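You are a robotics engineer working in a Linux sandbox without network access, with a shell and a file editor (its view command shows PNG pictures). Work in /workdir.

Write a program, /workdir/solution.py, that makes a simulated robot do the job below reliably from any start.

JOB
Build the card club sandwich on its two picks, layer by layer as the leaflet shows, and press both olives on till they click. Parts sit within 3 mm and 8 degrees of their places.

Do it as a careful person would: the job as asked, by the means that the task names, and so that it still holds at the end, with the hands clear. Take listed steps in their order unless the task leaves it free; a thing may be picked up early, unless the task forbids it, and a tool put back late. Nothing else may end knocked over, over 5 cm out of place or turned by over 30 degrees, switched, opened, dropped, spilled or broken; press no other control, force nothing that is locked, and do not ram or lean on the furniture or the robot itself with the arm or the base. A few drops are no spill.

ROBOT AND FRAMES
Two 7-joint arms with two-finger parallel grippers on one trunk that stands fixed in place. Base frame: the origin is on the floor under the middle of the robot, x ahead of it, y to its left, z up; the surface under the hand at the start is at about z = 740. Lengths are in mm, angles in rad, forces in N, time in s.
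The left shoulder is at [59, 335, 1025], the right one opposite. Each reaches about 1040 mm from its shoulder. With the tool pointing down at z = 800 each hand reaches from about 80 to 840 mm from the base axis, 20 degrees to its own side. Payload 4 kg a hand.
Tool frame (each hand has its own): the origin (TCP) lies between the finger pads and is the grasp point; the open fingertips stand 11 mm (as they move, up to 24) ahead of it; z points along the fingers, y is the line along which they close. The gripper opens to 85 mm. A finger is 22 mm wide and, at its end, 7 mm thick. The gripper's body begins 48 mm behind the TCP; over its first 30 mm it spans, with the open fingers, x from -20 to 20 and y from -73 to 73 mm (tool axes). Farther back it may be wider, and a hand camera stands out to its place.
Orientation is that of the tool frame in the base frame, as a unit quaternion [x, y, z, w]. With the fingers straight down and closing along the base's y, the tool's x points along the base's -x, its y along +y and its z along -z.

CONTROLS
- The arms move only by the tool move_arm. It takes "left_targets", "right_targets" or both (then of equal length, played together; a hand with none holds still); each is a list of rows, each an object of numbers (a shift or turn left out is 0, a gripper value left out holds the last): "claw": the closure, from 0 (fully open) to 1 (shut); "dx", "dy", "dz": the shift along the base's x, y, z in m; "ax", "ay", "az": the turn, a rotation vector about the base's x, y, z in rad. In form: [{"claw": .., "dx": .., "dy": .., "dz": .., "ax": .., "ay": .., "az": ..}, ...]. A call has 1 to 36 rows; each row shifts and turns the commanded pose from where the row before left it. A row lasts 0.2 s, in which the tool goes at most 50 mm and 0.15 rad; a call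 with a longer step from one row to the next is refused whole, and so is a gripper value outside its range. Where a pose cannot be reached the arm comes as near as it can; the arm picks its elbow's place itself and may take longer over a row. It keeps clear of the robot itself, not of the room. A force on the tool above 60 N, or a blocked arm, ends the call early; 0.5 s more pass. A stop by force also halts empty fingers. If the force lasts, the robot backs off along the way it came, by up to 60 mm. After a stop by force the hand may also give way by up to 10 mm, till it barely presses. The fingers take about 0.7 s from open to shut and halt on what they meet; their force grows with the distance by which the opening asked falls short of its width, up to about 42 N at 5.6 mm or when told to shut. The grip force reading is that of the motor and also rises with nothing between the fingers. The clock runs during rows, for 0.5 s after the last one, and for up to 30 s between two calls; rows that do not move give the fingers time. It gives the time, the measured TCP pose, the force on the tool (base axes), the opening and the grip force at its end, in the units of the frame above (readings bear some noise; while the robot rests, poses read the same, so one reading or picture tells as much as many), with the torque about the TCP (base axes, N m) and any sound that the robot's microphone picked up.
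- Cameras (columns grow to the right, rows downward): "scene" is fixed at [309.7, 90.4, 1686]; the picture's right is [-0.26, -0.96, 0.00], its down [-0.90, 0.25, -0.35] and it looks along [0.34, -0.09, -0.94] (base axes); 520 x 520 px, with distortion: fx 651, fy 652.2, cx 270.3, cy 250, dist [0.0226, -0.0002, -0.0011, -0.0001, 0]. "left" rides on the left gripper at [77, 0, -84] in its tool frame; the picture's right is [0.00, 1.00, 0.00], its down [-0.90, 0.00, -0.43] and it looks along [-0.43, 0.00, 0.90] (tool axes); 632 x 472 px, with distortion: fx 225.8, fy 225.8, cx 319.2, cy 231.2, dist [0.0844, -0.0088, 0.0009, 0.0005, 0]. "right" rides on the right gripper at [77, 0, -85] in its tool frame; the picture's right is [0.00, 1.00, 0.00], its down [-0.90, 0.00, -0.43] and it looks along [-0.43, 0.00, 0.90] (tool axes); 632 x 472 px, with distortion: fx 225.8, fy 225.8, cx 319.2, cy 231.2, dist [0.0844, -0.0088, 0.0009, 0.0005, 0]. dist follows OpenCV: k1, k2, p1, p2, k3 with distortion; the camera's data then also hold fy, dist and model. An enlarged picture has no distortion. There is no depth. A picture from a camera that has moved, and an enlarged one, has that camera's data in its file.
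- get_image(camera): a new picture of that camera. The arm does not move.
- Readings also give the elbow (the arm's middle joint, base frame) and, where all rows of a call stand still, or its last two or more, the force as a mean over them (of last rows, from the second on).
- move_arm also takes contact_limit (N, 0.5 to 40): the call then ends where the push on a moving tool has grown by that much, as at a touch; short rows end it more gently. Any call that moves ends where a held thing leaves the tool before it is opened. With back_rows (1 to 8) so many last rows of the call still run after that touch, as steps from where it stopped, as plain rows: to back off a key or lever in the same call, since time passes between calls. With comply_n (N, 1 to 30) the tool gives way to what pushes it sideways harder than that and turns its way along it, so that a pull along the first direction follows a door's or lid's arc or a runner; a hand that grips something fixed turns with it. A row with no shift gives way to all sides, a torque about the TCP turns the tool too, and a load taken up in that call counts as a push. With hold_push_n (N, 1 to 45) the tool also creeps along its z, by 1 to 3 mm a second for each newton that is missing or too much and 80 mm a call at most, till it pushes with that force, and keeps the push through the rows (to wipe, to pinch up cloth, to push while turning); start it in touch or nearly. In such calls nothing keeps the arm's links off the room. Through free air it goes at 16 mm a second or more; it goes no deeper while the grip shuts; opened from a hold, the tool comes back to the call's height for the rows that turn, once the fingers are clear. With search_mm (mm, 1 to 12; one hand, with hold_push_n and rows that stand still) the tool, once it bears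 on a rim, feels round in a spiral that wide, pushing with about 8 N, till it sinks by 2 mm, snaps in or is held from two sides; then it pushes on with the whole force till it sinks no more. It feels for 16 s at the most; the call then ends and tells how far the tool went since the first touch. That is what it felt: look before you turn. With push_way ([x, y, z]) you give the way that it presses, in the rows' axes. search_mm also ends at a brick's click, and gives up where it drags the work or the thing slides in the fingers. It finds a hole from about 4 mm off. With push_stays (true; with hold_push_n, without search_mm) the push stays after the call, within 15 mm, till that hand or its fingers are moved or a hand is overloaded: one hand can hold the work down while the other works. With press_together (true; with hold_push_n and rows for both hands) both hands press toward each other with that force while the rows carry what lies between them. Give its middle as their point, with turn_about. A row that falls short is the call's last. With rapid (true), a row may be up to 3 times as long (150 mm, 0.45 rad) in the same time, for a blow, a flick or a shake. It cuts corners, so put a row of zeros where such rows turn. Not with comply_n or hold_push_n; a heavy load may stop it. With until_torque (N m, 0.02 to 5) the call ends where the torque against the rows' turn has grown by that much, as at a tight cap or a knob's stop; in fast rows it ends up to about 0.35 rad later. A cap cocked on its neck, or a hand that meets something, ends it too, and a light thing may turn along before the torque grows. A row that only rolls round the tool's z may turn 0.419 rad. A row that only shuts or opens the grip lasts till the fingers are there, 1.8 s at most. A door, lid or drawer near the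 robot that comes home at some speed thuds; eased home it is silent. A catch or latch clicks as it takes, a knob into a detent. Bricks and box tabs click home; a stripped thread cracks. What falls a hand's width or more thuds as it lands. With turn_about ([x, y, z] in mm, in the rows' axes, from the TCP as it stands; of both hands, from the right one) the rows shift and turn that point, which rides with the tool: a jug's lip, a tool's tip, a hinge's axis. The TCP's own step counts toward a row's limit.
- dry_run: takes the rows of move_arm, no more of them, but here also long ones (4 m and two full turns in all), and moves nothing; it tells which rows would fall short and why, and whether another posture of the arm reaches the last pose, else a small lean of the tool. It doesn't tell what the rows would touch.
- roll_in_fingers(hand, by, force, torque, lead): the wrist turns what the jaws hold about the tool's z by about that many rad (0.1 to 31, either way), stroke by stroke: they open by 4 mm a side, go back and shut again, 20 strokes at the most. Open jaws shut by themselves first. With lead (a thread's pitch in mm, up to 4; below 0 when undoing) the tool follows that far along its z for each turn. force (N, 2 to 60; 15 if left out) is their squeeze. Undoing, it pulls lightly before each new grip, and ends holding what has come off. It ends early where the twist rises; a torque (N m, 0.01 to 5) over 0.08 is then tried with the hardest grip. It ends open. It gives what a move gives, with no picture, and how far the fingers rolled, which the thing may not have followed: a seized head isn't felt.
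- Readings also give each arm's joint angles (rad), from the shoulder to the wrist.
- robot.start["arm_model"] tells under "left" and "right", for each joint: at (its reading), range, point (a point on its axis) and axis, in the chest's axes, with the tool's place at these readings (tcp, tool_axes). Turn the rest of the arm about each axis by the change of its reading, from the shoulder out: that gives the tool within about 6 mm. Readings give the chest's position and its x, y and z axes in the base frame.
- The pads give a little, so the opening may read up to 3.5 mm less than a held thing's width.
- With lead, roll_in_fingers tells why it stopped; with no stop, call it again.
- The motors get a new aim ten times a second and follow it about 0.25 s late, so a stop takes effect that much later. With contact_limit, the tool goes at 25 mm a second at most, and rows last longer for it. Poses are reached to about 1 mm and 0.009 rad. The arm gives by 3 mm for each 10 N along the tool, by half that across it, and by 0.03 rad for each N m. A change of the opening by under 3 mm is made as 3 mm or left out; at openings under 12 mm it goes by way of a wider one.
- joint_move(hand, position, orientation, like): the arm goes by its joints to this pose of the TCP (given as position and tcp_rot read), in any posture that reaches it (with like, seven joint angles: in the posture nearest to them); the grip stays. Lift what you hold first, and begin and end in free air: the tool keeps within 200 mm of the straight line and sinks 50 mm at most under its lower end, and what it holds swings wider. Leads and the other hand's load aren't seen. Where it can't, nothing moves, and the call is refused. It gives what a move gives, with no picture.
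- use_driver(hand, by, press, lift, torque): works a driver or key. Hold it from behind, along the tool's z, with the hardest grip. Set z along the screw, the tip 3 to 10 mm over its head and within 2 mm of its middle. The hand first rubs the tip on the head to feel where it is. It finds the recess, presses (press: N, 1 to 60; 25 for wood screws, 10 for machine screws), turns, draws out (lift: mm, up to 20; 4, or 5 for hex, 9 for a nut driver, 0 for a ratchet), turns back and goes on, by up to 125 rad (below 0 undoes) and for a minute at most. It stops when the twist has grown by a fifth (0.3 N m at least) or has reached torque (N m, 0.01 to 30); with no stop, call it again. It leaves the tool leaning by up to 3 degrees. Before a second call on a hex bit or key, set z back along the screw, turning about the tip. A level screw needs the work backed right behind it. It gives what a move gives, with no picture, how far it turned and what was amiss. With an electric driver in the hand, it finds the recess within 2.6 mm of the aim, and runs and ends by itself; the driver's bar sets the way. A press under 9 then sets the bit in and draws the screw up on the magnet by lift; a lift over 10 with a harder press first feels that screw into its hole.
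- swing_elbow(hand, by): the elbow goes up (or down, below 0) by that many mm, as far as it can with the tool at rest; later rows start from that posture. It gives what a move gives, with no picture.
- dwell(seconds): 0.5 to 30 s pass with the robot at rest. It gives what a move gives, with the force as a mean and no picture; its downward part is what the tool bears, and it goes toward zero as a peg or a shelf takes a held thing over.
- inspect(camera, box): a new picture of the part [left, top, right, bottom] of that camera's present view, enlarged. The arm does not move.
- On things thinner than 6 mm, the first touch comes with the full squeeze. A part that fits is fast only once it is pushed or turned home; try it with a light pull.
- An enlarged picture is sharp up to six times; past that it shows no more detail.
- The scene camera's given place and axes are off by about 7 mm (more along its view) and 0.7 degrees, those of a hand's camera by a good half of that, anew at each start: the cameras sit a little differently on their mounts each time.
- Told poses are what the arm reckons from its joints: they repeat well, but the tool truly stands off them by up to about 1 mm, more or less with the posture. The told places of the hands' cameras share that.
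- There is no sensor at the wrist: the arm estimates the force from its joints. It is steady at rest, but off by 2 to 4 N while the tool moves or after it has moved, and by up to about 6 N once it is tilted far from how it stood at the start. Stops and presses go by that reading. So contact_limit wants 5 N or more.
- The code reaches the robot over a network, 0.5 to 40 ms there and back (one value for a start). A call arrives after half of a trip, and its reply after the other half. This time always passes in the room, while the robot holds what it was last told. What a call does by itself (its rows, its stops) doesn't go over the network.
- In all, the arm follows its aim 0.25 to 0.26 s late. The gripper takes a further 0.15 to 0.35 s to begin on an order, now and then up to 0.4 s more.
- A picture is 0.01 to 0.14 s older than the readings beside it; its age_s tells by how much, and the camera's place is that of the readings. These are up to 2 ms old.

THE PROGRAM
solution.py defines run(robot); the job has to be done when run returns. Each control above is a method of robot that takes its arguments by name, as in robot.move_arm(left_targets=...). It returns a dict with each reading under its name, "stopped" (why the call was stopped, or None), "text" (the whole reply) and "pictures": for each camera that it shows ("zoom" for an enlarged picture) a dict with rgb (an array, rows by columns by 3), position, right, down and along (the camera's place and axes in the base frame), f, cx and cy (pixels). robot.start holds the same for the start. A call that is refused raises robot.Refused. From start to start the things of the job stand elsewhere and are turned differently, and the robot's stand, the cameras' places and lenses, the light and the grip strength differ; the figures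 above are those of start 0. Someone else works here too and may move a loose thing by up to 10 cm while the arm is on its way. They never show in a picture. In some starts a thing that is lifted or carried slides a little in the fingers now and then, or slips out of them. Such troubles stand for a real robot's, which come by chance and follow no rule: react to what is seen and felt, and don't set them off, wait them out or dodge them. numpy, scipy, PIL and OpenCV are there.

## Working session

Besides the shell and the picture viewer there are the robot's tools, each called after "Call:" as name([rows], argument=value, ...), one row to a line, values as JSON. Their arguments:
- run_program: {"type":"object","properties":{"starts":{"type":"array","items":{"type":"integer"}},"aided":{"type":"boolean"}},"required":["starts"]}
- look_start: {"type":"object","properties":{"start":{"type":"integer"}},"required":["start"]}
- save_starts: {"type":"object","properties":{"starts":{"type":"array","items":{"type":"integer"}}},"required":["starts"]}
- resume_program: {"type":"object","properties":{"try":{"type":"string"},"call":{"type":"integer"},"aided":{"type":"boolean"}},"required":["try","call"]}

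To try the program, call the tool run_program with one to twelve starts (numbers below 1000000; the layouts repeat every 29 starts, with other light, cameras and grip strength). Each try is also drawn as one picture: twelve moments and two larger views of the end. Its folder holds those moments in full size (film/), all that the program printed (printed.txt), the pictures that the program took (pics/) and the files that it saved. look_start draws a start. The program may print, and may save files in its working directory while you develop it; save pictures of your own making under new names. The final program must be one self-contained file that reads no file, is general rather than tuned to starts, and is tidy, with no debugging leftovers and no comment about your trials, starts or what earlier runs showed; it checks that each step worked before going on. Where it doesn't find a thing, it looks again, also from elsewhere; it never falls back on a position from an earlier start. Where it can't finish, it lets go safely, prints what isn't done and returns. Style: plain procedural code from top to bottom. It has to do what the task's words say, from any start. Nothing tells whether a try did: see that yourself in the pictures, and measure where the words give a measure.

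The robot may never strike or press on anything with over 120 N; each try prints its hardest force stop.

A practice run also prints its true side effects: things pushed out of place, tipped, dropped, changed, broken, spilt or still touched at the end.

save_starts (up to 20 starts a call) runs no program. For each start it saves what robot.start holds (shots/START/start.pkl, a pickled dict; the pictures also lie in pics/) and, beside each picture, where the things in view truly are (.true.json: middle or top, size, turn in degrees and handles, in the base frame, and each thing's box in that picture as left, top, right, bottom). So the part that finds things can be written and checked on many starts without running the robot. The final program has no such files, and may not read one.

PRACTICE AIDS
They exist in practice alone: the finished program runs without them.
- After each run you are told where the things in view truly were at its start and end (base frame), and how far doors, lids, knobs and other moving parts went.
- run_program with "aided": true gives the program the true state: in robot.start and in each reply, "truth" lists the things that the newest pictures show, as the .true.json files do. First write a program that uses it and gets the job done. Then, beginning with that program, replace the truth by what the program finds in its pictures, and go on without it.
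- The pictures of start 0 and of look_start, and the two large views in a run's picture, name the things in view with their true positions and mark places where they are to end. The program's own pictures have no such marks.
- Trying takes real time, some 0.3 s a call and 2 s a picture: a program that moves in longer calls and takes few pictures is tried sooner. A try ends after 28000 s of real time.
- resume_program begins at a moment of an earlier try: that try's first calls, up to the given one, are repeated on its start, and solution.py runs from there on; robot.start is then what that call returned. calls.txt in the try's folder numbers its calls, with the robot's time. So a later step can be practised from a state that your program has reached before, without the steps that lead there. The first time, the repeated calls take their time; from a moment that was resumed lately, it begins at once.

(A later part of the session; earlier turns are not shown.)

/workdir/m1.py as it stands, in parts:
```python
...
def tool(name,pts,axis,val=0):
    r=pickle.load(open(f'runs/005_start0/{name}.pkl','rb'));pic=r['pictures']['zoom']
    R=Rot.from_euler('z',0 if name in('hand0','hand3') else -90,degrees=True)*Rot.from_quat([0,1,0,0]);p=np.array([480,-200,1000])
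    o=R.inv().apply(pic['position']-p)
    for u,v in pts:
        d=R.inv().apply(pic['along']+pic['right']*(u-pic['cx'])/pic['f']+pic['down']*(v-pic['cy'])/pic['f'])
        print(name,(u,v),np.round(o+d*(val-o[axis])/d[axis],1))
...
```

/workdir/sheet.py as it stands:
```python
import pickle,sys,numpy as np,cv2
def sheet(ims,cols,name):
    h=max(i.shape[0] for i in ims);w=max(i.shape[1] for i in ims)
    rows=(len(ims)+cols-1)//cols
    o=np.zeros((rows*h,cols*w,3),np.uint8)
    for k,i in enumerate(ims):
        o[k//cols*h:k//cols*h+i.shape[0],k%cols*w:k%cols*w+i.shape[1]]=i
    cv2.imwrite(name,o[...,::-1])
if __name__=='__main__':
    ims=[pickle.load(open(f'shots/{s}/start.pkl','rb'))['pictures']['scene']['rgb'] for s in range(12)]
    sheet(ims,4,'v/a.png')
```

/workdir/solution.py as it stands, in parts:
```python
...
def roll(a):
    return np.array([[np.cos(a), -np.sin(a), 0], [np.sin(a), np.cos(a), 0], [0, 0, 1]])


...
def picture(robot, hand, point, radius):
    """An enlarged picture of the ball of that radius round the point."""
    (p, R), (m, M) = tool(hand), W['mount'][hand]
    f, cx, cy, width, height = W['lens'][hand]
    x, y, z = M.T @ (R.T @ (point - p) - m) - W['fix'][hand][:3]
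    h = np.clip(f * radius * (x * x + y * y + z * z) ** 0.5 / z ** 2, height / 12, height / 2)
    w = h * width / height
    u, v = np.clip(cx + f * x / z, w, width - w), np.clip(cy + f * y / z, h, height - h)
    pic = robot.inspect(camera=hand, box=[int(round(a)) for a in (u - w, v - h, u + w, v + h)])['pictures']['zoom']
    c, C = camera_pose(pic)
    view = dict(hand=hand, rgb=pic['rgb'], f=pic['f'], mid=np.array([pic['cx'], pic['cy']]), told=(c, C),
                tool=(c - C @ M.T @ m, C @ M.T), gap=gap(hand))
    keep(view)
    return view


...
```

View /workdir/v/a.png

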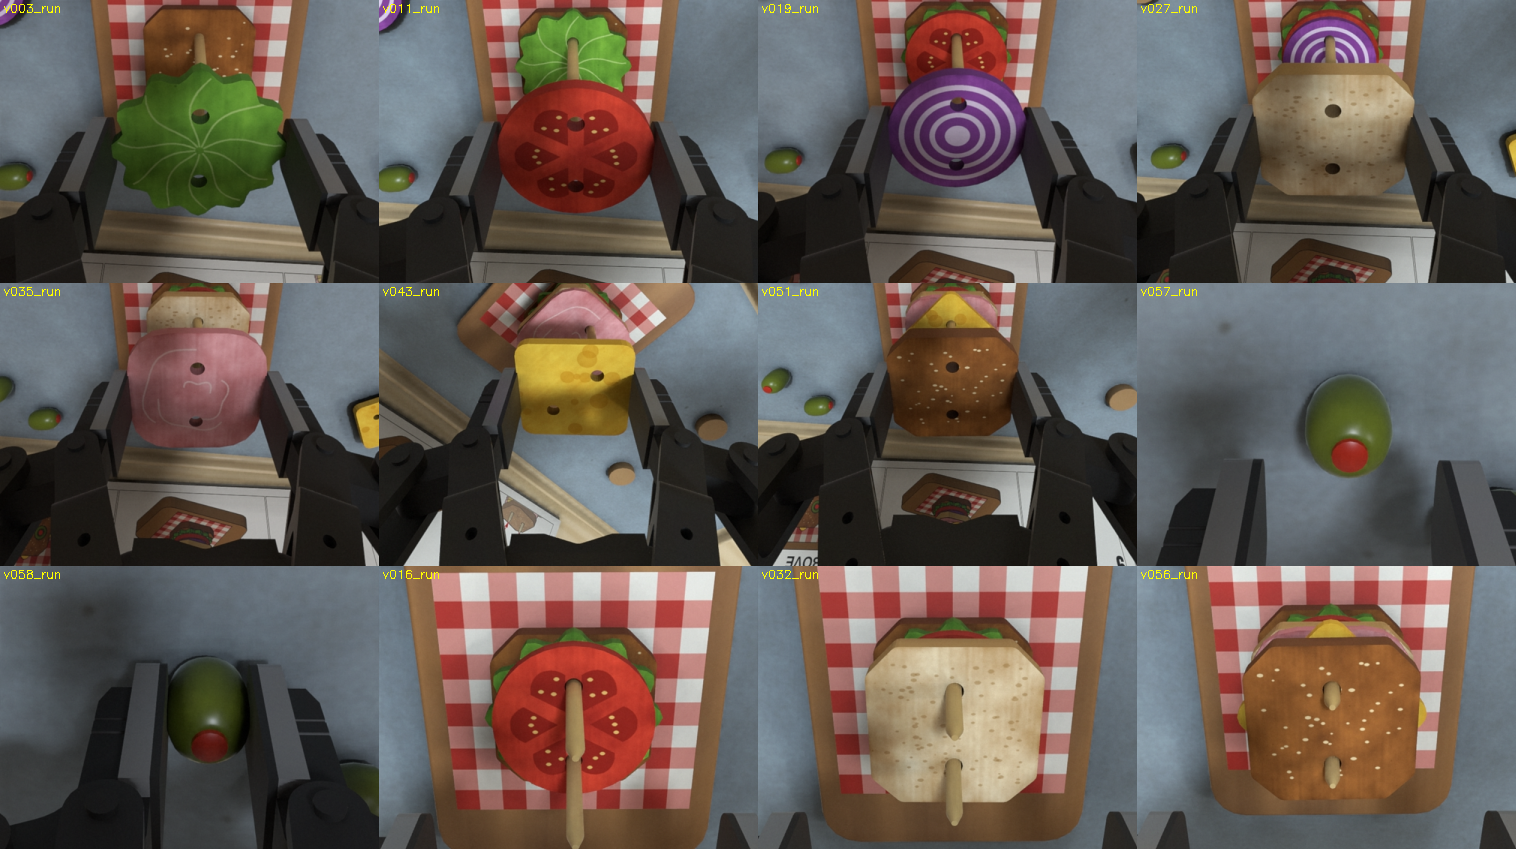

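```bash
cd /workdir && cp -r src src_old && cat > src/a_motion.py <<'EOF'
"""Builds the card club sandwich on its two picks and presses the olives on.

A pose is a pair (point, axes) in mm. What the robot knows of the room is kept in W.
"""
import cv2
import numpy as np
from scipy.optimize import least_squares
from scipy.spatial.transform import Rotation as Rot

W = {}

# The robot.
UP = np.array([0.0, 0.0, 1.0])
SIDE = {'left': 1.0, 'right': -1.0}
UPPER_ARM, FOREARM, WRIST, REACH = 420.8, 314.4, 309.5, 722.0
CORNERS = np.array([[x, y, z] for x in (-1, 1) for y in (-1, 1) for z in (-1, 1)], float)

# Heights above the floor, and half sizes.
TABLE = 740.0
FELT, PEDESTAL, RIM, NAPKIN, SAFE_Z = TABLE + 5, TABLE + 13, TABLE + 16, TABLE + 23, TABLE + 116
TRAY_OUT, TRAY_IN, BOARD, CELL = np.array([140.0, 330.0]), np.array([134.0, 324.0]), np.array([75.0, 57.5]), 9.6

# The parts. A tint is (log red/green, log blue/green) against the felt; holds are the angles to grip at.
ANGLES = np.radians(np.arange(0, 360, 3.75))
RING = np.column_stack([np.cos(ANGLES), np.sin(ANGLES), 0 * ANGLES])
COS, SIN = np.abs(RING[:, 0]), np.abs(RING[:, 1])
TOAST = np.minimum(29 / np.maximum(COS, SIN), 48 / (COS + SIN))
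LAYERS = {
    'lettuce': dict(thick=5, tint=(-0.25, -1.1), radii=29 + 2 * np.cos(12 * ANGLES), holds=range(15, 360, 30)),
    'tomato': dict(thick=6, tint=(1.45, -0.45), radii=28 + 0 * ANGLES, holds=range(0, 360, 30)),
    'onion': dict(thick=5, tint=(0.45, 0.42), radii=26 + 0 * ANGLES, holds=range(0, 360, 30)),
    'pale toast': dict(thick=9, tint=(0.22, -0.35), radii=TOAST, holds=range(0, 360, 90)),
    'ham': dict(thick=5, tint=(0.5, -0.05), radii=((COS / 30) ** 3.65 + (SIN / 28.6) ** 3.65) ** (-1 / 3.65), holds=range(0, 360, 90)),
    'cheese': dict(thick=5, tint=(0.3, -1.2), radii=np.minimum(36.1 / (COS + SIN), 33.5), holds=range(45, 360, 90)),
    'seeded toast': dict(thick=9, tint=(0.55, -0.85), radii=TOAST, holds=range(0, 360, 90)),
}
OLIVES = ('first olive', 'second olive')
OLIVE_TINT, CAP_TINT = (-0.05, -1.05), (1.45, -0.35)
BASE_THICK, PICK_APART, PICK_TOP = 9.0, 14.0, 68.0

# Round parts as (height, radius).
OLIVE = ((-12, 5.6), (-8, 8.0), (-3.5, 9.0), (3.5, 9.0), (8.3, 7.8), (12, 4.6))
CAP = ((12, 3.5), (13.3, 3.5), (13.8, 2.0))
PICK = ((0, 2.5), (PICK_TOP - 6, 2.5), (PICK_TOP, 0.7))


# ---------------------------------------------------------------- geometry

def unit(v):
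    return np.asarray(v, float) / np.linalg.norm(v)


def heading(deg):
    return np.array([np.cos(np.radians(deg)), np.sin(np.radians(deg)), 0.0])


def bearing(v):
    return np.degrees(np.arctan2(v[1], v[0]))


def turn(rotvec):
    return cv2.Rodrigues(np.asarray(rotvec, float))[0]


def spin(deg):
    return turn(UP * np.radians(deg))


def swing(a, b):
    """The least turn that takes direction a to direction b."""
    axis = np.cross(a, b) + 1e-9 * np.cross(a, (0.6, 0.8, 0.1))
    return turn(unit(axis) * np.arccos(np.clip(a @ b, -1, 1)))


def apart(R, Q):
    return np.degrees(np.arccos(np.clip((np.trace(R.T @ Q) - 1) / 2, -1, 1)))


def orient(yaw, tilt=0.0, roll=0.0):
    """Tool axes, fingers down: at yaw 0 the camera is ahead; a positive tilt lowers the camera."""
    return spin(yaw) @ turn([np.radians(roll), 0, 0]) @ turn([0, np.pi - np.radians(tilt), 0])


def chain(a, b):
    return a[0] + a[1] @ b[0], a[1] @ b[1]


def invert(pose):
    return -pose[0] @ pose[1], pose[1].T


def shifted(pose, by):
    return pose[0] + by, pose[1]


def placed(pose, points):
    return pose[0] + points @ pose[1].T


def revolve(profile, every=3):
    return np.vstack([RING[::every] * r + UP * z for z, r in profile])


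def rectangle(half, step):
    """Points along a rectangle's sides and the sides' directions."""
    corners = np.array([[1, -1, 0], [1, 1, 0], [-1, 1, 0], [-1, -1, 0]]) * np.r_[half, 0]
    sides = [np.linspace(a, b, int(np.linalg.norm(b - a) / step), endpoint=False) for a, b in zip(corners, np.roll(corners, -1, 0))]
    return np.vstack(sides), np.vstack([np.tile(unit(s[1] - s[0]), (len(s), 1)) for s in sides])


def body(name):
    """Points on a part's surface, in its own frame."""
    if name in OLIVES:
        return revolve(OLIVE + CAP, 6)
    rim, half = RING * LAYERS[name]['radii'][:, None], UP * LAYERS[name]['thick'] / 2
    return np.vstack([rim + half, rim - half, rim[::6] / 2 + half])


def pick(side):
    """The foot of a pick in the board's frame."""
    return np.array([PICK_APART * side, 0.0, 0.0])


# ---------------------------------------------------------------- the arms

def shoulder(hand):
    return np.array([59.0, 335.0 * SIDE[hand], 1025.0])


def tool(hand):
    r = W['reading']
    return np.array(r[hand + '_position'], float), Rot.from_quat(r[hand + '_tcp_rot']).as_matrix()


def gap(hand):
    return W['reading'][hand + '_finger_gap']


def joints(hand):
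    return np.array(W['reading'][hand + '_joint angles'])


def tip_z(opening):
    """How far the fingertips stand ahead of the TCP."""
    return 24.0 - 0.93 * (57.15 - np.sqrt(57.15 ** 2 - (opening / 2 - 5.0) ** 2))


def hand_boxes(opening):
    """Middles and half sizes of boxes round the hand: six for the fingers, then body, wrist and camera."""
    g, t = opening / 2, tip_z(opening)
    finger = [[-11, 11, g, g + 7, t - 38, t], [-11, 11, g, g + 13.5, t - 40, t - 7], [-20, 20, max(g - 9, 0), g + 33, -50, t - 39]]
    b = np.array(finger + [[x0, x1, -y1, -y0, z0, z1] for x0, x1, y0, y1, z0, z1 in finger] +
                 [[-22, 22, -75, 75, -75, -47], [-44, 44, -44, 44, -150, -92], [-54, 54, -56, 56, -360, -136],
                  [36, 107, -20, 20, -124, -77], [-63, -25, -22, 22, -130, -77], [0, 86, -52, 52, -168, -127]], float)
    return (b[:, 0::2] + b[:, 1::2]) / 2, (b[:, 1::2] - b[:, 0::2]) / 2


def hand_corners(pose, opening):
    mid, half = hand_boxes(opening)
    return placed(pose, mid[:, None] + half[:, None] * CORNERS)


def lowest(pose, opening):
    return hand_corners(pose, opening)[..., 2].min()


def joint_pair(roll, bend):
    return turn([0, 0, roll]) @ turn([0, bend, 0])


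def forward(hand, q):
    s = SIDE[hand]
    upper = joint_pair(-s * q[0], q[1])
    fore = upper @ joint_pair(s * q[2], q[3])
    R = fore @ joint_pair(s * q[4], q[5]) @ joint_pair(s * q[6] + np.pi, 0)
    return shoulder(hand) + UPPER_ARM * upper[:, 2] + FOREARM * fore[:, 2] + WRIST * R[:, 2], R


def arm_span(hand, pose):
    return pose[0] - WRIST * pose[1][:, 2] - shoulder(hand)


def posture(hand, pose, bent=0.35):
    """Joint angles with the elbow up and well inside their ranges, or None."""
    s, arm = SIDE[hand], arm_span(hand, pose)
    d = np.linalg.norm(arm)
    if not 320 < d < REACH:
        return None
    along = (d * d + UPPER_ARM ** 2 - FOREARM ** 2) / (2 * d)
    high = unit(UP - arm * arm[2] / d ** 2)
    wide = s * np.cross(high, arm / d)
    for swivel in (0.0, 0.45, 0.8, -0.3):
        elbow = arm / d * along + np.sqrt(UPPER_ARM ** 2 - along ** 2) * (np.cos(swivel) * high + np.sin(swivel) * wide)
        q = [-s * np.arctan2(elbow[1], elbow[0]), np.arccos(elbow[2] / UPPER_ARM)]
        upper = joint_pair(-s * q[0], q[1])
        f = upper.T @ (arm - elbow) / FOREARM
        q += [s * np.arctan2(f[1], f[0]), np.arccos(f[2])]
        M = (upper @ joint_pair(s * q[2], q[3])).T @ pose[1] * (-1, -1, 1)
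        for b in ((1, -1) if M[0, 2] > 0 else (-1, 1)):
            wrist = [s * np.arctan2(b * M[1, 2], b * M[0, 2]), b * np.arccos(np.clip(M[2, 2], -1, 1)),
                     s * np.arctan2(b * M[2, 1], -b * M[2, 0])]
            if elbow[0] > 60 and abs(wrist[0]) < 2.3 and bent < abs(wrist[1]) < 1.85 and abs(wrist[2]) < 2.7:
                return np.array(q + wrist)
    return None


def within_reach(hand, pose):
    """The pose, drawn back toward the shoulder if it is too far."""
    arm = arm_span(hand, pose)
    over = np.hypot(arm[0], arm[1]) - np.sqrt((REACH - 1) ** 2 - arm[2] ** 2)
    return shifted(pose, -max(over, 0) * heading(bearing(arm)))


def aloft(hand, pose):
    """The pose, raised till the hand clears everything on the tray."""
    return within_reach(hand, shifted(pose, UP * max(SAFE_Z - lowest(pose, gap(hand)), 0)))


def move(robot, hand, goal, step=20.0, **options):
    """A straight move; False if it was stopped on the way."""
    p, R = tool(hand)
    d, w = goal[0] - p, Rot.from_matrix(goal[1] @ R.T).as_rotvec()
    n = min(int(max(np.linalg.norm(d) / step, np.linalg.norm(w) / 0.1)) + 1, 35)
    row = dict(zip(('dx', 'dy', 'dz', 'ax', 'ay', 'az'), map(float, np.r_[d / 1000, w] / n)))
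    W['reading'] = robot.move_arm(**{hand + '_targets': [row] * n + [{'dx': 0.0}]}, **options)
    trace(hand, goal[0], W['reading'])  #DEV
    return not W['reading']['stopped']


def hop(robot, hand, goal, like):
    """A move by the joints into the posture nearest to like; False if it was refused or stopped."""
    try:
        W['reading'] = robot.joint_move(hand=hand, position=goal[0].tolist(), like=like.tolist(),
                                        orientation=Rot.from_matrix(goal[1]).as_quat().tolist())
    except robot.Refused:
        log('REFUSED', hand, goal[0], like, sys.exc_info()[1])  #DEV
        return False
    trace(hand, goal[0], W['reading'], like)  #DEV
    return not W['reading']['stopped']


def claw(robot, hand, opening):
    W['reading'] = robot.move_arm(**{hand + '_targets': [{'claw': float(np.clip(1 - opening / 85, 0, 1))}]})
    trace(hand, tool(hand)[0], W['reading'])  #DEV


def rise(robot, hand):
    top = aloft(hand, tool(hand))
    return top[0][2] - tool(hand)[0][2] < 4 or move(robot, hand, top)


def travel(robot, hand, goal):
    """Up, across above everything on the tray, and gently down again; the other hand makes room first."""
    for other in W['busy'] - {hand}:
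        park(robot, other)
    W['busy'].add(hand)
    over = aloft(hand, goal)
    q1 = posture(hand, over)
    q1 = posture(hand, over, 0.0) if q1 is None else q1
    if q1 is None or not rise(robot, hand):
        return False
    q0 = joints(hand)
    dip = SAFE_Z - min(lowest(forward(hand, q), gap(hand)) for q in np.linspace(q0, q1, 13))
    for q in np.linspace(q0, q1, 2 if dip < 8 else 3 if dip < 25 else 5)[1:-1]:
        if not hop(robot, hand, aloft(hand, forward(hand, q)), q):
            return False
    if not hop(robot, hand, over, q1):
        return False
    return np.linalg.norm(over[0] - goal[0]) < 2 or move(robot, hand, goal, contact_limit=8)


def park(robot, hand):
    busy, W['busy'] = W['busy'] - {hand}, set()
    for _ in range(3):
        if travel(robot, hand, (np.array([430.0, 470.0 * SIDE[hand], 1000.0]), orient(180))):
            break
    W['busy'] = busy
EOF
cat > src/b_camera.py <<'EOF'


# ---------------------------------------------------------------- the hands' cameras

def told_pose(pic):
    axes = np.column_stack([pic['right'], pic['down'], pic['along']])
    return np.array(pic['position'], float), Rot.from_matrix(axes).as_matrix()


def picture(robot, hand, point, radius):
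    """An enlarged picture of the ball of that radius round the point."""
    f, cx, cy, height, width = W['lens'][hand]
    x, y, z = placed(invert(chain(tool(hand), W['mount'][hand])), point) - W['fix'][hand][:3]
    z = max(z, 20.0)
    h = np.clip(f * radius * np.sqrt(x * x + y * y + z * z) / z ** 2, height / 12, height / 2)
    w = h * width / height
    u, v = np.clip(cx + f * x / z, w, width - w), np.clip(cy + f * y / z, h, height - h)
    pic = robot.inspect(camera=hand, box=[int(round(a)) for a in (u - w, v - h, u + w, v + h)])['pictures']['zoom']
    view = dict(hand=hand, rgb=cv2.GaussianBlur(pic['rgb'].astype(np.float32), (0, 0), 0.9), f=pic['f'],
                mid=np.array([pic['cx'], pic['cy']]), told=told_pose(pic), fingers=hand_corners(tool(hand), gap(hand))[:7])
    keep(view, pic)  #DEV
    return view


def camera(view, fix=None):
    """The camera's pose, corrected for how it sits on its mount."""
    fix = W['fix'][view['hand']] if fix is None else fix
    return chain(view['told'], (fix[:3], turn(fix[3:])))


def project(view, points, fix=None):
    c, C = camera(view, fix)
    q = (points - c) @ C
    return view['mid'] + view['f'] * q[..., :2] / np.maximum(q[..., 2:], 1.0)


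def colours(view, pixels):
    return cv2.remap(view['rgb'], pixels.astype(np.float32), None, cv2.INTER_LINEAR)


def flatten(view, plane, half, step=1.0):
    """The picture as it falls on a square of the plane, and that square's points."""
    a = np.arange(-half, half + step / 2, step)
    grid = plane[0] + a[None, :, None] * plane[1][:, 0] + a[:, None, None] * plane[1][:, 1]
    return colours(view, project(view, grid)), grid


def tints(rgb):
    light = np.log(rgb + 4)
    return light[..., ::2] - light[..., 1:2]


def likeness(view, rgb, tint):
    """Near 1 where the colour has that tint, whatever the light."""
    d, size = tints(rgb) - W['felt'][view['hand']] - tint, np.hypot(*tint)
    depth, hue = d @ tint / size, d @ (-tint[1], tint[0]) / size
    return np.exp(-0.5 * (depth / (0.1 + 0.28 * size)) ** 2 - 0.5 * (hue / (0.08 + 0.1 * size)) ** 2).astype(np.float32)


def disc(radius):
    a = np.arange(-int(radius), int(radius) + 1)
    return (np.hypot(a, a[:, None]) <= radius).astype(np.uint8)


def disc_mean(image, radius):
    return cv2.filter2D(image, -1, disc(radius) / disc(radius).sum(), borderType=cv2.BORDER_CONSTANT)


def peaks(score, least, spacing, count):
    """The highest points of a map as (row, column), some way apart."""
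    score, found = score.astype(np.float32), []
    while len(found) < count and score.max() > least:
        found.append(np.unravel_index(score.argmax(), score.shape))
        cv2.circle(score, (int(found[-1][1]), int(found[-1][0])), spacing, float(least), -1)
    return found


def best_match(feature, grid, pattern, size, yaws):
    """The level pose at which pattern(x, y) matches the feature map best."""
    step = np.linalg.norm(grid[0, 1] - grid[0, 0])
    a = step * np.arange(-int(size / step), int(size / step) + 1)
    points = np.dstack(np.meshgrid(a, a))
    best = (-np.inf, None)
    for yaw in yaws:
        kernel = pattern(*np.moveaxis(points @ spin(yaw)[:2, :2], 2, 0)).astype(np.float32)
        score = cv2.filter2D(feature.astype(np.float32), -1, kernel, borderType=cv2.BORDER_CONSTANT)
        if score.max() > best[0]:
            best = score.max(), (grid[np.unravel_index(score.argmax(), score.shape)], spin(yaw))
    return best[1]


def fill_hull(mask, pixels):
    return cv2.fillConvexPoly(mask, cv2.convexHull(np.round(pixels).astype(np.int32)), 1)


def in_sight(view, pixels, solids):
    """Which pixels lie in the picture and behind neither the fingers nor one of the solids."""
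    mask = np.pad(np.zeros(np.array(view['rgb'].shape[:2]) - 16, np.uint8), 8, constant_values=1)
    for solid in list(view['fingers']) + list(solids):
        fill_hull(mask, project(view, solid))
    u, v = np.clip(np.round(pixels).astype(int), 0, np.array(mask.shape[::-1]) - 1).T
    return mask[v, u] == 0


def find_edges(view, pixels, across, reach, sign):
    """How far along across the clearest edge lies; with a sign, green has to rise or fall there."""
    t = np.arange(-int(reach) - 3, int(reach) + 4)
    profile = colours(view, np.clip(pixels[:, None] + across[:, None] * t[:, None], 0, np.array(view['rgb'].shape[1::-1]) - 1))
    d = (profile[:, 2:] - profile[:, :-2]) / (profile.mean((1, 2)) + 12)[:, None, None]
    grey = d.mean(2, keepdims=True)
    g = np.where(sign[:, None] == 0, np.linalg.norm(2.5 * (d - grey) + 0.6 * grey, axis=2), d[..., 1] * sign[:, None])
    crest = (g[:, 1:-1] >= g[:, :-2]) & (g[:, 1:-1] >= g[:, 2:])
    i, rows = np.argmax(g[:, 1:-1] * crest * np.exp(-0.7 * (t[2:-2] / (reach + 1)) ** 2), 1), np.arange(len(g))
    a, b, c = g[rows, i], g[rows, i + 1], g[rows, i + 2]
    return t[i + 2] + np.clip(0.5 * (a - c) / np.minimum(a - 2 * b + c, -1e-6), -1, 1), crest[rows, i] & (b > 0.06)


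def refine(view, edges, guess, doubt, reaches, solids=()):
    """Fits a thing's edges to the picture, from a guess that is in doubt by so much (mm and degrees, on its own axes).

    edges(eye) gives points, tangents and signs in the thing's frame. The result holds the pose,
    the points, which of them were in sight and which of these lie on an edge of the picture.
    """
    doubt = np.array(doubt, float) * np.repeat([1, np.pi / 180], 3)
    pose_at = lambda x: chain(guess, (x[:3] * doubt[:3], turn(x[3:] * doubt[3:])))
    x = np.zeros(6)
    for reach in reaches:
        pose = pose_at(x)
        eye = placed(invert(pose), camera(view)[0])
        points, tangents, sign = edges(eye)
        scale = view['f'] / np.linalg.norm(eye)
        pixels = project(view, placed(pose, points))
        along = project(view, placed(pose, points + 0.2 * tangents)) - pixels
        across = along[:, ::-1] * (1, -1) / (np.linalg.norm(along, axis=1, keepdims=True) + 1e-9)
        seen = in_sight(view, pixels, solids)
        offset, found = find_edges(view, pixels, across, reach * scale, sign)
        found &= seen
        marks = pixels + across * offset[:, None]
        miss = lambda x: ((project(view, placed(pose_at(x), points)) - marks) * across).sum(1) / scale
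        soft = 0.15 + 0.2 * reach
        for _ in range(3):
            weight = found / (0.45 * (1 + (miss(x) / soft) ** 2) ** (0.25 if _ == 0 else 0.6))
            x = least_squares(lambda x: np.r_[miss(x) * weight, x], x, method='lm', max_nfev=30).x
    hit = found & (np.abs(miss(x)) < max(0.35, 0.7 / scale))
    fit = dict(pose=pose_at(x), points=points, seen=seen, hit=hit, marks=marks, across=across, view=view)
    note(fit, guess)  #DEV
    return fit


def share(fit, which=slice(None), least=12):
    """The share of the points in sight that lie on an edge."""
    return fit['hit'][which].sum() / max(fit['seen'][which].sum(), least)


def silhouette(vertices, eye, count):
    """Points and tangents along the outline of a convex solid as the eye sees it."""
    q = (vertices - eye) @ swing(UP, unit(eye - vertices.mean(0)))
    flat = (1000 * q[:, :2] / q[:, 2:]).astype(np.float32)
    loop = cv2.convexHull(flat, returnPoints=False)[:, 0]
    loop = np.r_[loop, loop[0]]
    length = np.r_[0, np.cumsum(np.linalg.norm(np.diff(flat[loop], axis=0), axis=1))]
    at = np.interp((np.arange(count) + 0.5) / count * length[-1], length, np.arange(len(loop)))
    start, side = vertices[loop[at.astype(int)]], np.diff(vertices[loop], axis=0)[at.astype(int)]
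    return start + side * (at % 1)[:, None], side / np.linalg.norm(side, axis=1, keepdims=True)
EOF
cat > src/c_see.py <<'EOF'


# ---------------------------------------------------------------- finding things in a picture

def tray_pattern(x, y):
    inside = np.minimum(TRAY_IN[0] - np.abs(x), TRAY_IN[1] - np.abs(y))
    return np.sign(inside) * (np.abs(inside) < 14)


def tray_edges(eye):
    points, tangents = rectangle(TRAY_IN, 10)
    wall_seen = ((eye - points) * np.cross(UP, tangents)).sum(1) > 0
    return points + np.outer(~wall_seen, UP * (RIM - FELT)), tangents, np.zeros(len(points))


def see_tray(view):
    """Finds the tray by its bluish felt, and takes the felt's tint as this camera's grey."""
    rgb, grid = flatten(view, (np.array([650.0, 0.0, FELT]), np.eye(3)), 600, 3.0)
    blue = np.clip(tints(rgb) @ (-1, 1), -0.7, 0.4)
    pose = best_match(np.where(rgb.max(2) > 25, blue, -0.2), grid, tray_pattern, 370, range(-20, 21, 2))
    fit = refine(view, tray_edges, pose, (8, 8, 4, 0.5, 0.5, 2), (6, 3))
    felt = (np.abs(placed(invert(fit['pose']), grid)[..., :2]) < TRAY_IN).all(2) & (rgb.max(2) > 25)
    if share(fit, least=80) < 0.4:
        return False
    W['tray'] = np.r_[fit['pose'][0][:2], FELT], spin(bearing(fit['pose'][1][:, 0]))
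    W['felt'][view['hand']] = np.median(tints(rgb)[felt], 0)
    return True


def napkin_pattern(x, y):
    """Light and dark of the gingham that shows round the bottom toast."""
    far = np.maximum(np.abs(x), np.abs(y))
    return (1 - np.floor(x / CELL + 5) % 2 - np.floor(5 - y / CELL) % 2) * ((far > 3 * CELL) & (far < 5 * CELL))


def napkin_edges(eye):
    line, place = (a.ravel() for a in np.meshgrid(np.arange(-4, 5), np.add.outer(np.arange(-5, 5), (0.3, 0.7))))
    keep = np.maximum(np.abs(line), np.abs(place)) > 3.2
    line, place, sign = line[keep], place[keep], np.where(line[keep] % 2, 1.0, -1.0)
    points = CELL * np.vstack([np.column_stack([line, place, 0 * line]), np.column_stack([place, -line, 0 * line])])
    return points, np.repeat([[0.0, -1, 0], [-1, 0, 0]], len(line), 0), np.r_[sign, sign]


def stack_solids(board):
    return [placed(board, revolve(((0, 36 if W['stack'] > BASE_THICK else 33), (W['stack'], 34))))] + \
           [placed(board, revolve(PICK) + pick(side)) for side in (-1, 1)]


def fit_board(view, guess, solids=(), lean=0.01):
    fit = refine(view, napkin_edges, guess, (4, 4, 4, lean, lean, 3), (3, 2, 1), stack_solids(guess) + list(solids))
    return fit if share(fit, least=40) > 0.75 else None


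def see_board(view, solids=(), lean=0.01):
    """Finds the board on the tray by its napkin and notes where it stands."""
    rgb, grid = flatten(view, (np.r_[W['tray'][0][:2], NAPKIN], np.eye(3)), 320, 1.6)
    light = np.log(rgb[..., 1] + 10)
    on_tray = (np.abs(placed(invert(W['tray']), grid)[..., :2]) < TRAY_OUT + 15).all(2)
    feature = np.clip(light - cv2.blur(light, (12, 12)), -0.4, 0.4) * on_tray
    guess = best_match(feature, grid, napkin_pattern, 68, range(0, 360, 4))
    fit = fit_board(view, guess, solids, lean)
    if fit:
        W['board'] = fit['pose'][0], spin(bearing(fit['pose'][1][:, 0]))
    return fit


def layer_edges(name, eye):
    """The outline, at the lower face where the side shows, and then the rims of the holes."""
    half = LAYERS[name]['thick'] / 2
    rim = RING * LAYERS[name]['radii'][:, None]
    tangents = np.roll(rim, -1, 0) - np.roll(rim, 1, 0)
    side_seen = ((eye - rim) * np.cross(tangents, UP)).sum(1) > 0
    rim[:, 2] = np.where(side_seen, -half, half)
    holes = np.vstack([3 * RING[::4] + pick(side) + UP * half for side in (-1, 1)])
    tangents = np.vstack([tangents] + 2 * [np.cross(UP, RING[::4])])
    return np.vstack([rim, holes]), tangents, np.zeros(len(tangents))


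def spot_layer(view, name, near, half):
    """Likely poses in the plane of near: a patch of the layer's tint with two dark holes."""
    lift = near[1][:, 2] * LAYERS[name]['thick'] / 2
    rgb, grid = flatten(view, shifted(near, lift), half + 30)
    patch = disc_mean(likeness(view, rgb, LAYERS[name]['tint']), 23)
    dark = disc_mean(cv2.morphologyEx(np.log(rgb.max(2) + 10), cv2.MORPH_BLACKHAT, disc(5)), 2.3)
    yaws = np.arange(-90, 90, 4)
    look = lambda d: cv2.warpAffine(dark, np.column_stack([np.eye(2), d[:2]]), dark.shape)
    pairs = np.array([np.minimum(look(PICK_APART * heading(a)), look(-PICK_APART * heading(a))) for a in yaws])
    score = patch ** 2 * np.sqrt(np.maximum(pairs.max(0), 0)) * (patch > 0.3)
    return [(grid[at] - lift, near[1] @ spin(yaws[pairs[:, at[0], at[1]].argmax()])) for at in peaks(score, 0.06, 8, 3)]


def see_layer(view, name, near, half, solids=()):
    """The layer's pose if it shows within half of near, perhaps tipped."""
    best = (0.5, None)
    for tip in [np.zeros(3)] + [heading(a) * 0.35 for a in range(0, 360, 90)]:
        for guess in spot_layer(view, name, (near[0], near[1] @ turn(tip)), half)[:2]:
            fit = refine(view, lambda eye: layer_edges(name, eye), guess, (8, 8, 8, 10, 10, 10), (4, 3, 2, 1, 0.7), solids)
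            quality = min(share(fit, slice(len(RING)), 40), 0.2 + share(fit, slice(len(RING), None), 20))
            log('    layer', name, round(quality, 2), round(share(fit, slice(len(RING)), 40), 2), round(share(fit, slice(len(RING), None), 20), 2))  #DEV
            if quality > best[0]:
                best = quality, fit['pose']
            if best[0] > 0.72:
                return best[1]
    return best[1]


def olive_edges(eye):
    points, tangents = silhouette(revolve(OLIVE, 2), eye, 72)
    cap, round_cap = silhouette(revolve(CAP), eye, 24)
    shows = (eye[2] > 12) | (cap[:, 2] > 12.8) & (eye[2] > -0.2 * np.linalg.norm(eye))
    points, tangents = np.vstack([points, cap[shows]]), np.vstack([tangents, round_cap[shows]])
    return points, tangents, np.zeros(len(points))


def spot_olives(view, near, half):
    """Places on the level of near where a small green patch shows."""
    rgb, grid = flatten(view, (near, np.eye(3)), half + 30)
    green = likeness(view, rgb, OLIVE_TINT)
    return [grid[at] for at in peaks(1.7 * disc_mean(green, 8) - 1.7 * disc_mean(green, 20), 0.4, 14, 5)]


def see_olive(view, near, axes, doubt, solids=()):
    """The olive's pose if it shows close to near, with its cap along one of the axes."""
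    facing = swing(UP, unit(camera(view)[0] - near[0]))
    rgb, grid = flatten(view, (near[0], facing), 32, 0.4)
    green, red = likeness(view, rgb, OLIVE_TINT), likeness(view, rgb, CAP_TINT)
    best = (-np.inf, None, None)
    for axis in axes:
        R = swing(near[1][:, 2], axis) @ near[1]
        flesh, cap = (fill_hull(np.zeros((81, 81), np.uint8), (revolve(part, 6) @ R.T @ facing)[:, :2] / 0.4 + 40).astype(np.float32)
                      for part in (OLIVE, CAP))
        cap = cap if axis @ facing[:, 2] > 0.1 else cap * (1 - flesh)
        score = cv2.filter2D(green - 0.3, -1, flesh * (1 - cap)) + 2 * cv2.filter2D(red - 0.15, -1, cap)
        if score.max() > best[0]:
            best = score.max(), grid[np.unravel_index(score.argmax(), score.shape)], R
    fit = refine(view, olive_edges, best[1:], doubt, (2.5, 1.5, 1, 0.6), solids)
    log('    olive', round(best[0]), round(share(fit, least=40), 2))  #DEV
    return fit['pose'] if best[0] > 250 and share(fit, least=40) > 0.55 else None
EOF
cat > src/z_dev.py <<'EOF'


import sys, pickle


def fmt(x):
    if isinstance(x, tuple) and len(x) == 2 and isinstance(x[1], np.ndarray) and x[1].shape == (3, 3):
        return '%s yaw %.1f z %s' % (np.round(x[0], 1).tolist(), bearing(x[1][:, 0]), np.round(x[1][:, 2], 2).tolist())
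    return np.round(x, 2).tolist() if isinstance(x, (np.ndarray, float)) else x


def log(*a):
    if W.get('echo'):
        print(*map(fmt, a))
    else:
        with open('trace.txt', 'a') as f:
            print(*map(fmt, a), file=f)


def trace(hand, p, r, like=None):
    extra = [l for l in r['text'].split('\n') if not l.startswith(('left_', 'right_', 'chest', 't:')) and 'joints allow' not in l]
    log('  t=%.1f' % r['t'], sys._getframe(1).f_code.co_name, hand[0], np.round(p, 1), 'err', np.round(np.array(r[hand + '_position']) - p, 1), 'F', r[hand + '_ft_force'], 'gap', r[hand + '_finger_gap'], r[hand + '_finger_force'],
        '' if like is None else 'j %s dq %.2f' % (np.round(r[hand + '_joint angles'], 1).tolist(), np.abs(like - r[hand + '_joint angles']).max()), 'STOP ' + str(r['stopped']) if r['stopped'] else '', ' | '.join(extra))


def keep(view, pic):
    W['n'] = W.get('n', 0) + 1
    name = 'v%03d_%s' % (W['n'], sys._getframe(2).f_code.co_name)
    view['name'] = name
    log('  view', name)
    state = {k: W[k] for k in W if k != 'reading'}
    state['reading'] = {k: v for k, v in W['reading'].items() if k not in ('pictures', 'arm_model', 'truth')}
    pickle.dump(dict(view, rgb=cv2.imencode('.png', pic['rgb'])[1], W=state), open(name + '.pkl', 'wb'))


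def note(fit, guess):
    view = fit['view']
    im = view.setdefault('overlay', (255 * (view['rgb'] / 255) ** 0.8).astype(np.uint8))
    px = project(view, placed(fit['pose'], fit['points']))
    for q, s, h in zip(px, fit['seen'], fit['hit']):
        if s:
            cv2.circle(im, tuple(int(a) for a in np.round(q * 16)), 24, (0, 255, 255) if h else (255, 0, 255), -1, cv2.LINE_AA, 4)
    if not W.get('echo'):
        cv2.imwrite(view['name'] + '.jpg', im[..., ::-1])
    log('    fit', sys._getframe(2).f_code.co_name, fit['pose'], 'moved', fit['pose'][0] - guess[0], 'hit', int(fit['hit'].sum()), '/', int(fit['seen'].sum()))
EOF
cat > off.py <<'EOF'
import pickle,glob,sys,os
exec(''.join(open(f).read() for f in sorted(glob.glob('/workdir/src/*.py'))))
from sheet import sheet
def load(f):
    v=pickle.load(open(f,'rb'))
    if 'W' in v:
        W.clear();W.update(v.pop('W'));v['rgb']=cv2.imdecode(v['rgb'],1)
    else:
        W.setdefault('fix',{})[v['hand']]=v['fix'];v['fingers']=hand_corners(v['tool'],v['gap'])[:7]
    W['echo']=True
    v['rgb']=cv2.GaussianBlur(v['rgb'].astype(np.float32),(0,0),0.9)
    return v
def show(vs,cols=3,sc=0.75):
    ims=[]
    for v in vs:
        i=cv2.resize(v.get('overlay',v['rgb']).astype(np.uint8),None,fx=sc,fy=sc,interpolation=cv2.INTER_AREA)
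        cv2.putText(i,v['name'],(3,12),0,0.4,(255,255,0),1);ims.append(i)
    sheet(ims,cols,'v/a.png')
EOF
cat > t1.py <<'EOF'
exec(open('off.py').read())
import time
vs=[]
for run in ('19','5'):
  W.update(felt={},stack=9.0)
  X={h:pickle.load(open(f'v/fix_{run}_{h}.pkl','rb'))[:6] for h in SIDE}
  def L(f):
      v=load(f);W['fix'].update(X);return v
  fs=sorted(glob.glob(f'runs/009_start{run}/v*survey.pkl'))
  for f in fs[1::2]:
    v=L(f);t=time.time();print(see_tray(v),fmt(W['tray']),W['felt'],time.time()-t)
    t=time.time();print(bool(see_board(v)),time.time()-t);vs.append(v)
  for f in fs[0::2]:
    v=L(f);c=camera(v)[0]
    refine(v,tray_edges,W['tray'],(3,3,1,.01,.01,1),(5,3,1.5))
    for name in LAYERS:
        t=time.time();g=spot_layer(v,name,(np.array([670,c[1],756.]),np.eye(3)),240)
        print(name,[fmt(x)[:32] for x in g],round(time.time()-t,2))
    print('olives',[fmt(x) for x in spot_olives(v,np.array([670,c[1],754.]),240)])
    vs.append(v)
show(vs,3,0.8)
EOF
python3 t1.py
```

```text
    fit see_tray [697.3, 61.6, 738.2] yaw 0.0 z [0.03, 0.0, 1.0] moved [-0.67, -1.44, -6.81] hit 132 / 180
True [697.3, 61.6, 745.0] yaw 0.0 z [0.0, 0.0, 1.0] {'left': array([-0.05686712,  0.00015759], dtype=float32)} 0.2159566879272461
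    fit fit_board [695.3, 62.3, 764.6] yaw -90.0 z [-0.0, -0.0, 1.0] moved [-0.45, 0.71, 1.63] hit 174 / 174
True 0.9350132942199707
    fit see_tray [698.4, 65.0, 741.5] yaw -0.0 z [-0.0, -0.0, 1.0] moved [0.42, -1.03, -3.53] hit 115 / 130
True [698.4, 65.0, 745.0] yaw -0.0 z [0.0, 0.0, 1.0] {'left': array([-0.05686712,  0.00015759], dtype=float32), 'right': array([-0.06935406,  0.04027748], dtype=float32)} 0.20510458946228027
    fit fit_board [695.9, 60.7, 761.2] yaw -90.1 z [0.0, 0.0, 1.0] moved [0.71, 2.13, -1.81] hit 156 / 157
True 0.9344818592071533
    fit <module> [700.5, 65.0, 749.1] yaw -0.0 z [-0.0, -0.0, 1.0] moved [2.06, -0.0, 4.1] hit 98 / 98
lettuce [] 0.2
tomato ['[650.0, 212.4, 756.0] yaw 78.0 z', '[643.0, 208.4, 756.0] yaw -46.0 ', '[657.0, 208.4, 756.0] yaw -86.0 '] 0.12
onion ['[650.0, -88.6, 756.0] yaw -74.0 ', '[651.0, -80.6, 756.0] yaw 18.0 z', '[643.0, -84.6, 756.0] yaw -90.0 '] 0.12
pale toast ['[756.0, 313.4, 756.0] yaw 82.0 z', '[765.0, 291.4, 756.0] yaw -42.0 ', '[745.0, 291.4, 756.0] yaw 46.0 z'] 0.11
ham [] 0.11
cheese ['[755.0, 212.4, 756.0] yaw 78.0 z', '[740.0, 202.4, 756.0] yaw -6.0 z', '[764.0, 197.4, 756.0] yaw -18.0 '] 0.11
seeded toast ['[650.0, 313.4, 756.0] yaw -86.0 ', '[703.0, 55.4, 756.0] yaw -70.0 z', '[663.0, 293.4, 756.0] yaw -30.0 '] 0.11
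olives [[801.0, -32.65, 754.0], [719.0, -96.65, 754.0]]
    fit <module> [698.3, 65.6, 750.6] yaw -0.0 z [-0.0, 0.0, 1.0] moved [-0.11, 0.63, 5.6] hit 80 / 82
lettuce ['[754.0, -190.4, 756.0] yaw -82.0', '[741.0, -201.4, 756.0] yaw -2.0 ', '[769.0, -196.4, 756.0] yaw 18.0 '] 0.12
tomato [] 0.11
onion ['[650.0, -90.4, 756.0] yaw -74.0 ', '[658.0, -91.4, 756.0] yaw 70.0 z', '[642.0, -91.4, 756.0] yaw 82.0 z'] 0.12
pale toast ['[686.0, -271.4, 756.0] yaw -2.0 ', '[806.0, -271.4, 756.0] yaw 2.0 z', '[717.0, -271.4, 756.0] yaw 2.0 z'] 0.12
ham ['[650.0, -190.4, 756.0] yaw -82.0', '[664.0, -208.4, 756.0] yaw -26.0', '[667.0, -197.4, 756.0] yaw 18.0 '] 0.12
cheese [] 0.12
seeded toast [] 0.11
olives [[800.0, -32.41, 754.0], [718.0, -95.41, 754.0]]
    fit see_tray [645.6, 7.8, 746.5] yaw -0.1 z [-0.06, -0.0, 1.0] moved [-1.36, -1.24, 1.5] hit 115 / 164
True [645.6, 7.8, 745.0] yaw -0.1 z [0.0, 0.0, 1.0] {'left': array([-0.00926018, -0.01270676], dtype=float32)} 0.18268990516662598
    fit fit_board [644.3, 10.9, 763.6] yaw -90.0 z [-0.0, 0.0, 1.0] moved [0.27, -0.02, 0.65] hit 165 / 165
True 0.940054178237915
    fit see_tray [647.3, 13.1, 740.9] yaw -0.3 z [0.02, -0.02, 1.0] moved [0.3, -1.85, -4.14] hit 105 / 134
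True [647.3, 13.1, 745.0] yaw -0.3 z [0.0, 0.0, 1.0] {'left': array([-0.00926018, -0.01270676], dtype=float32), 'right': array([-0.03621173, -0.00953484], dtype=float32)} 0.1871342658996582
    fit fit_board [645.1, 11.2, 762.9] yaw -89.9 z [0.0, -0.0, 1.0] moved [0.98, -0.38, -0.07] hit 161 / 164
True 0.9428060054779053
    fit <module> [649.5, 11.9, 746.3] yaw -0.0 z [-0.0, -0.0, 1.0] moved [2.16, -1.2, 1.32] hit 90 / 101
lettuce [] 0.16
tomato ['[599.0, 160.8, 756.0] yaw 78.0 z', '[604.0, 153.8, 756.0] yaw 26.0 z', '[594.0, 167.8, 756.0] yaw 22.0 z'] 0.12
onion [] 0.11
pale toast ['[704.0, 261.8, 756.0] yaw 82.0 z', '[504.0, -87.2, 756.0] yaw -54.0 ', '[512.0, -92.2, 756.0] yaw -90.0 '] 0.11
ham [] 0.11
cheese ['[704.0, 160.8, 756.0] yaw 78.0 z', '[688.0, 151.8, 756.0] yaw -10.0 ', '[711.0, 144.8, 756.0] yaw -18.0 '] 0.11
seeded toast ['[599.0, 261.8, 756.0] yaw -86.0 ', '[651.0, 5.8, 756.0] yaw -90.0 z ', '[659.0, 4.8, 756.0] yaw -82.0 z '] 0.12
olives [[797.0, -40.16, 754.0]]
    fit <module> [646.5, 15.4, 743.8] yaw 0.1 z [0.0, 0.0, 1.0] moved [-0.77, 2.27, -1.19] hit 83 / 86
lettuce ['[705.0, -238.8, 756.0] yaw -82.0', '[720.0, -245.8, 756.0] yaw 18.0 ', '[709.0, -245.8, 756.0] yaw -86.0'] 0.11
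tomato [] 0.11
onion ['[600.0, -139.8, 756.0] yaw -74.0', '[607.0, -135.8, 756.0] yaw -50.0', '[592.0, -140.8, 756.0] yaw 86.0 '] 0.11
pale toast ['[514.0, -295.8, 756.0] yaw -90.0', '[694.0, -319.8, 756.0] yaw 2.0 z', '[788.0, -69.8, 756.0] yaw 70.0 z'] 0.11
ham ['[600.0, -238.8, 756.0] yaw -78.0', '[618.0, -247.8, 756.0] yaw 18.0 ', '[614.0, -226.8, 756.0] yaw -6.0 '] 0.11
cheese [] 0.11
seeded toast ['[646.0, 2.2, 756.0] yaw 70.0 z [', '[640.0, -4.8, 756.0] yaw 34.0 z ', '[663.0, 7.2, 756.0] yaw 10.0 z ['] 0.11
olives [[804.0, -185.85, 754.0], [797.0, -34.85, 754.0]]
```

View /workdir/v/a.png

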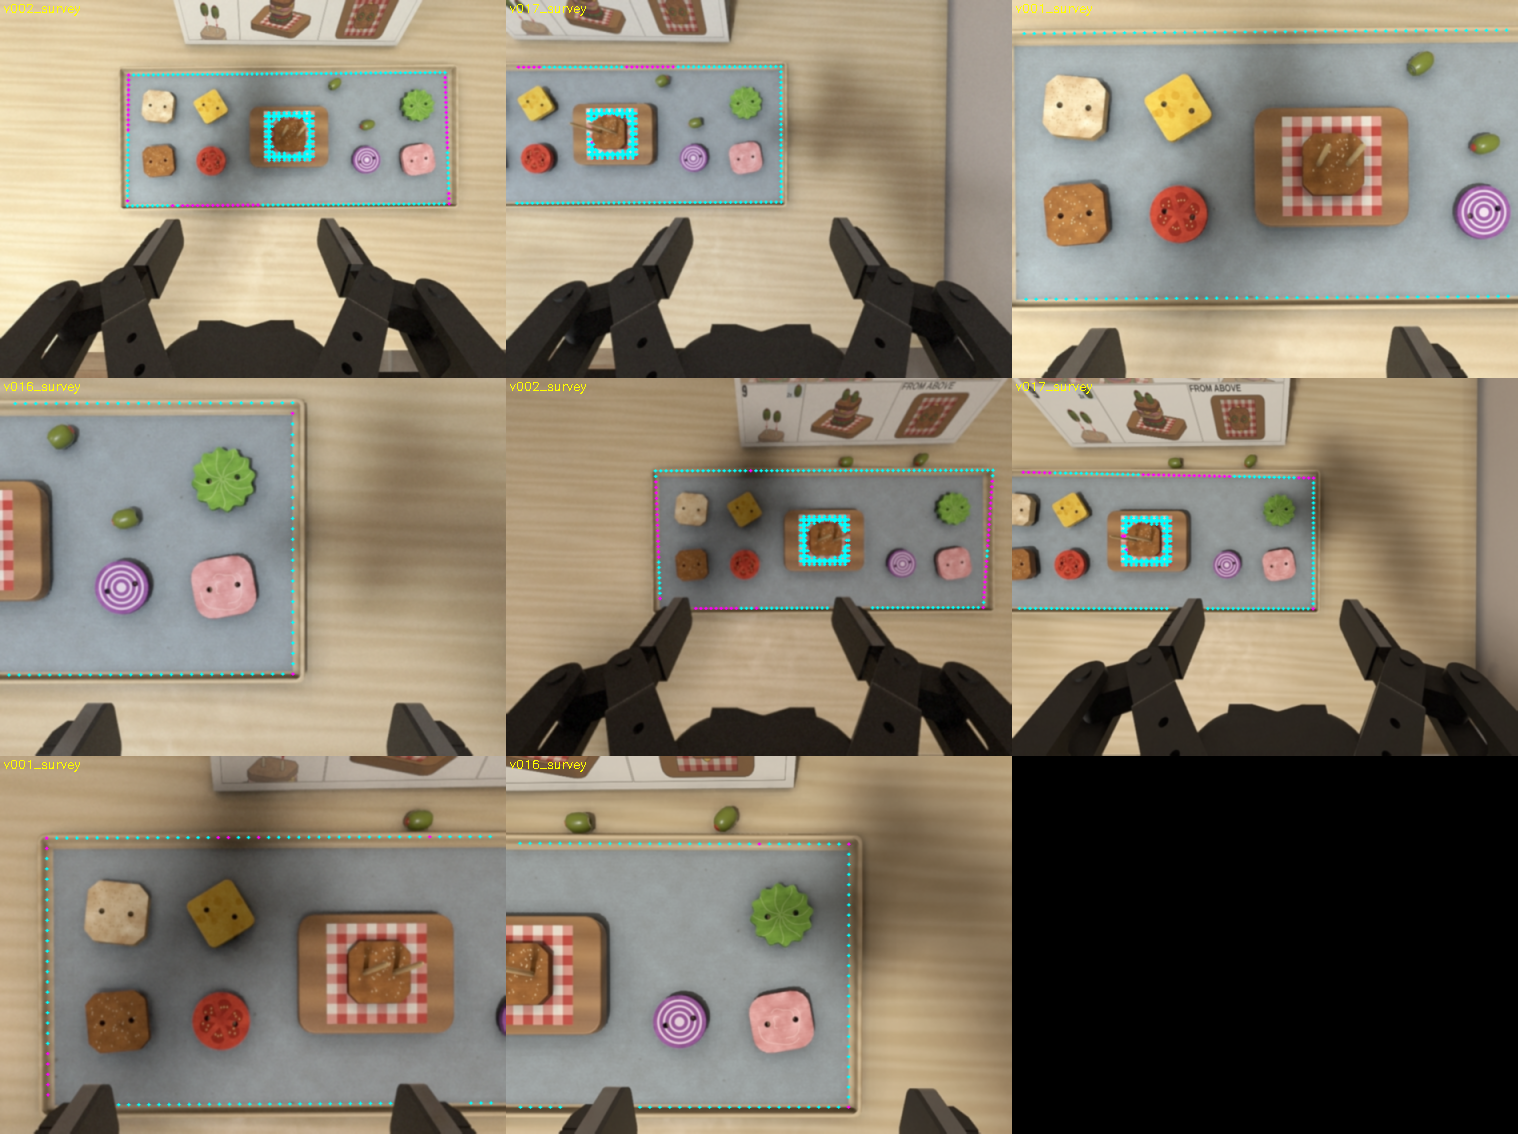

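```bash
cd /workdir && cat > t2.py <<'EOF'
exec(open('off.py').read())
ims=[]
for run,T in (('19',np.array([695,60,0.])),('5',np.array([645,10,0.]))):
  X={h:pickle.load(open(f'v/fix_{run}_{h}.pkl','rb')) for h in SIDE}
  for f in sorted(glob.glob(f'runs/009_start{run}/v*survey.pkl'))[0::2]:
    v=load(f);h=v['hand'];W['fix'][h]=X[h][:6];c=camera(v)[0];T=np.r_[X[h][6:8],X[h][8]-763]
    out=[]
    for name,o,d,a in (('far',[0,c[1]-T[1],0],[1,0,0],[0,1,0]),('near',[0,c[1]-T[1],0],[-1,0,0],[0,1,0]),('end',[0,0,0],[0,SIDE[h],0],[1,0,0])):
        s=np.arange(115,150,.25)+(190 if name=='end' else 0)
        P=T+o+s[None,:,None]*np.array(d)+np.arange(-40,40,1.)[:,None,None]*np.array(a)+UP*745
        col=colours(v,project(v,P));b=np.median(col[...,2]-col[...,0],0)
        g=b[4:]-b[:-4];out.append((name,s[2+g.argmin()]))
        P[...,2]+=11;ims.append(cv2.resize(colours(v,project(v,P)).astype(np.uint8),None,fx=3,fy=1))
        for k in range(0,420,60): ims[-1][:20,k]=0
    print(run,h,c.round(),out)
sheet(ims,3,'v/a.png')
EOF
python3 t2.py
```

```text
19 left [ 601.  126. 1132.] [('far', np.float64(130.25)), ('near', np.float64(127.75)), ('end', np.float64(319.75))]
19 right [ 603. -219. 1128.] [('far', np.float64(129.25)), ('near', np.float64(128.5)), ('end', np.float64(319.25))]
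5 left [ 601.  130. 1127.] [('far', np.float64(129.25)), ('near', np.float64(128.25)), ('end', np.float64(319.0))]
5 right [ 603. -216. 1129.] [('far', np.float64(130.0)), ('near', np.float64(127.75)), ('end', np.float64(319.25))]
```

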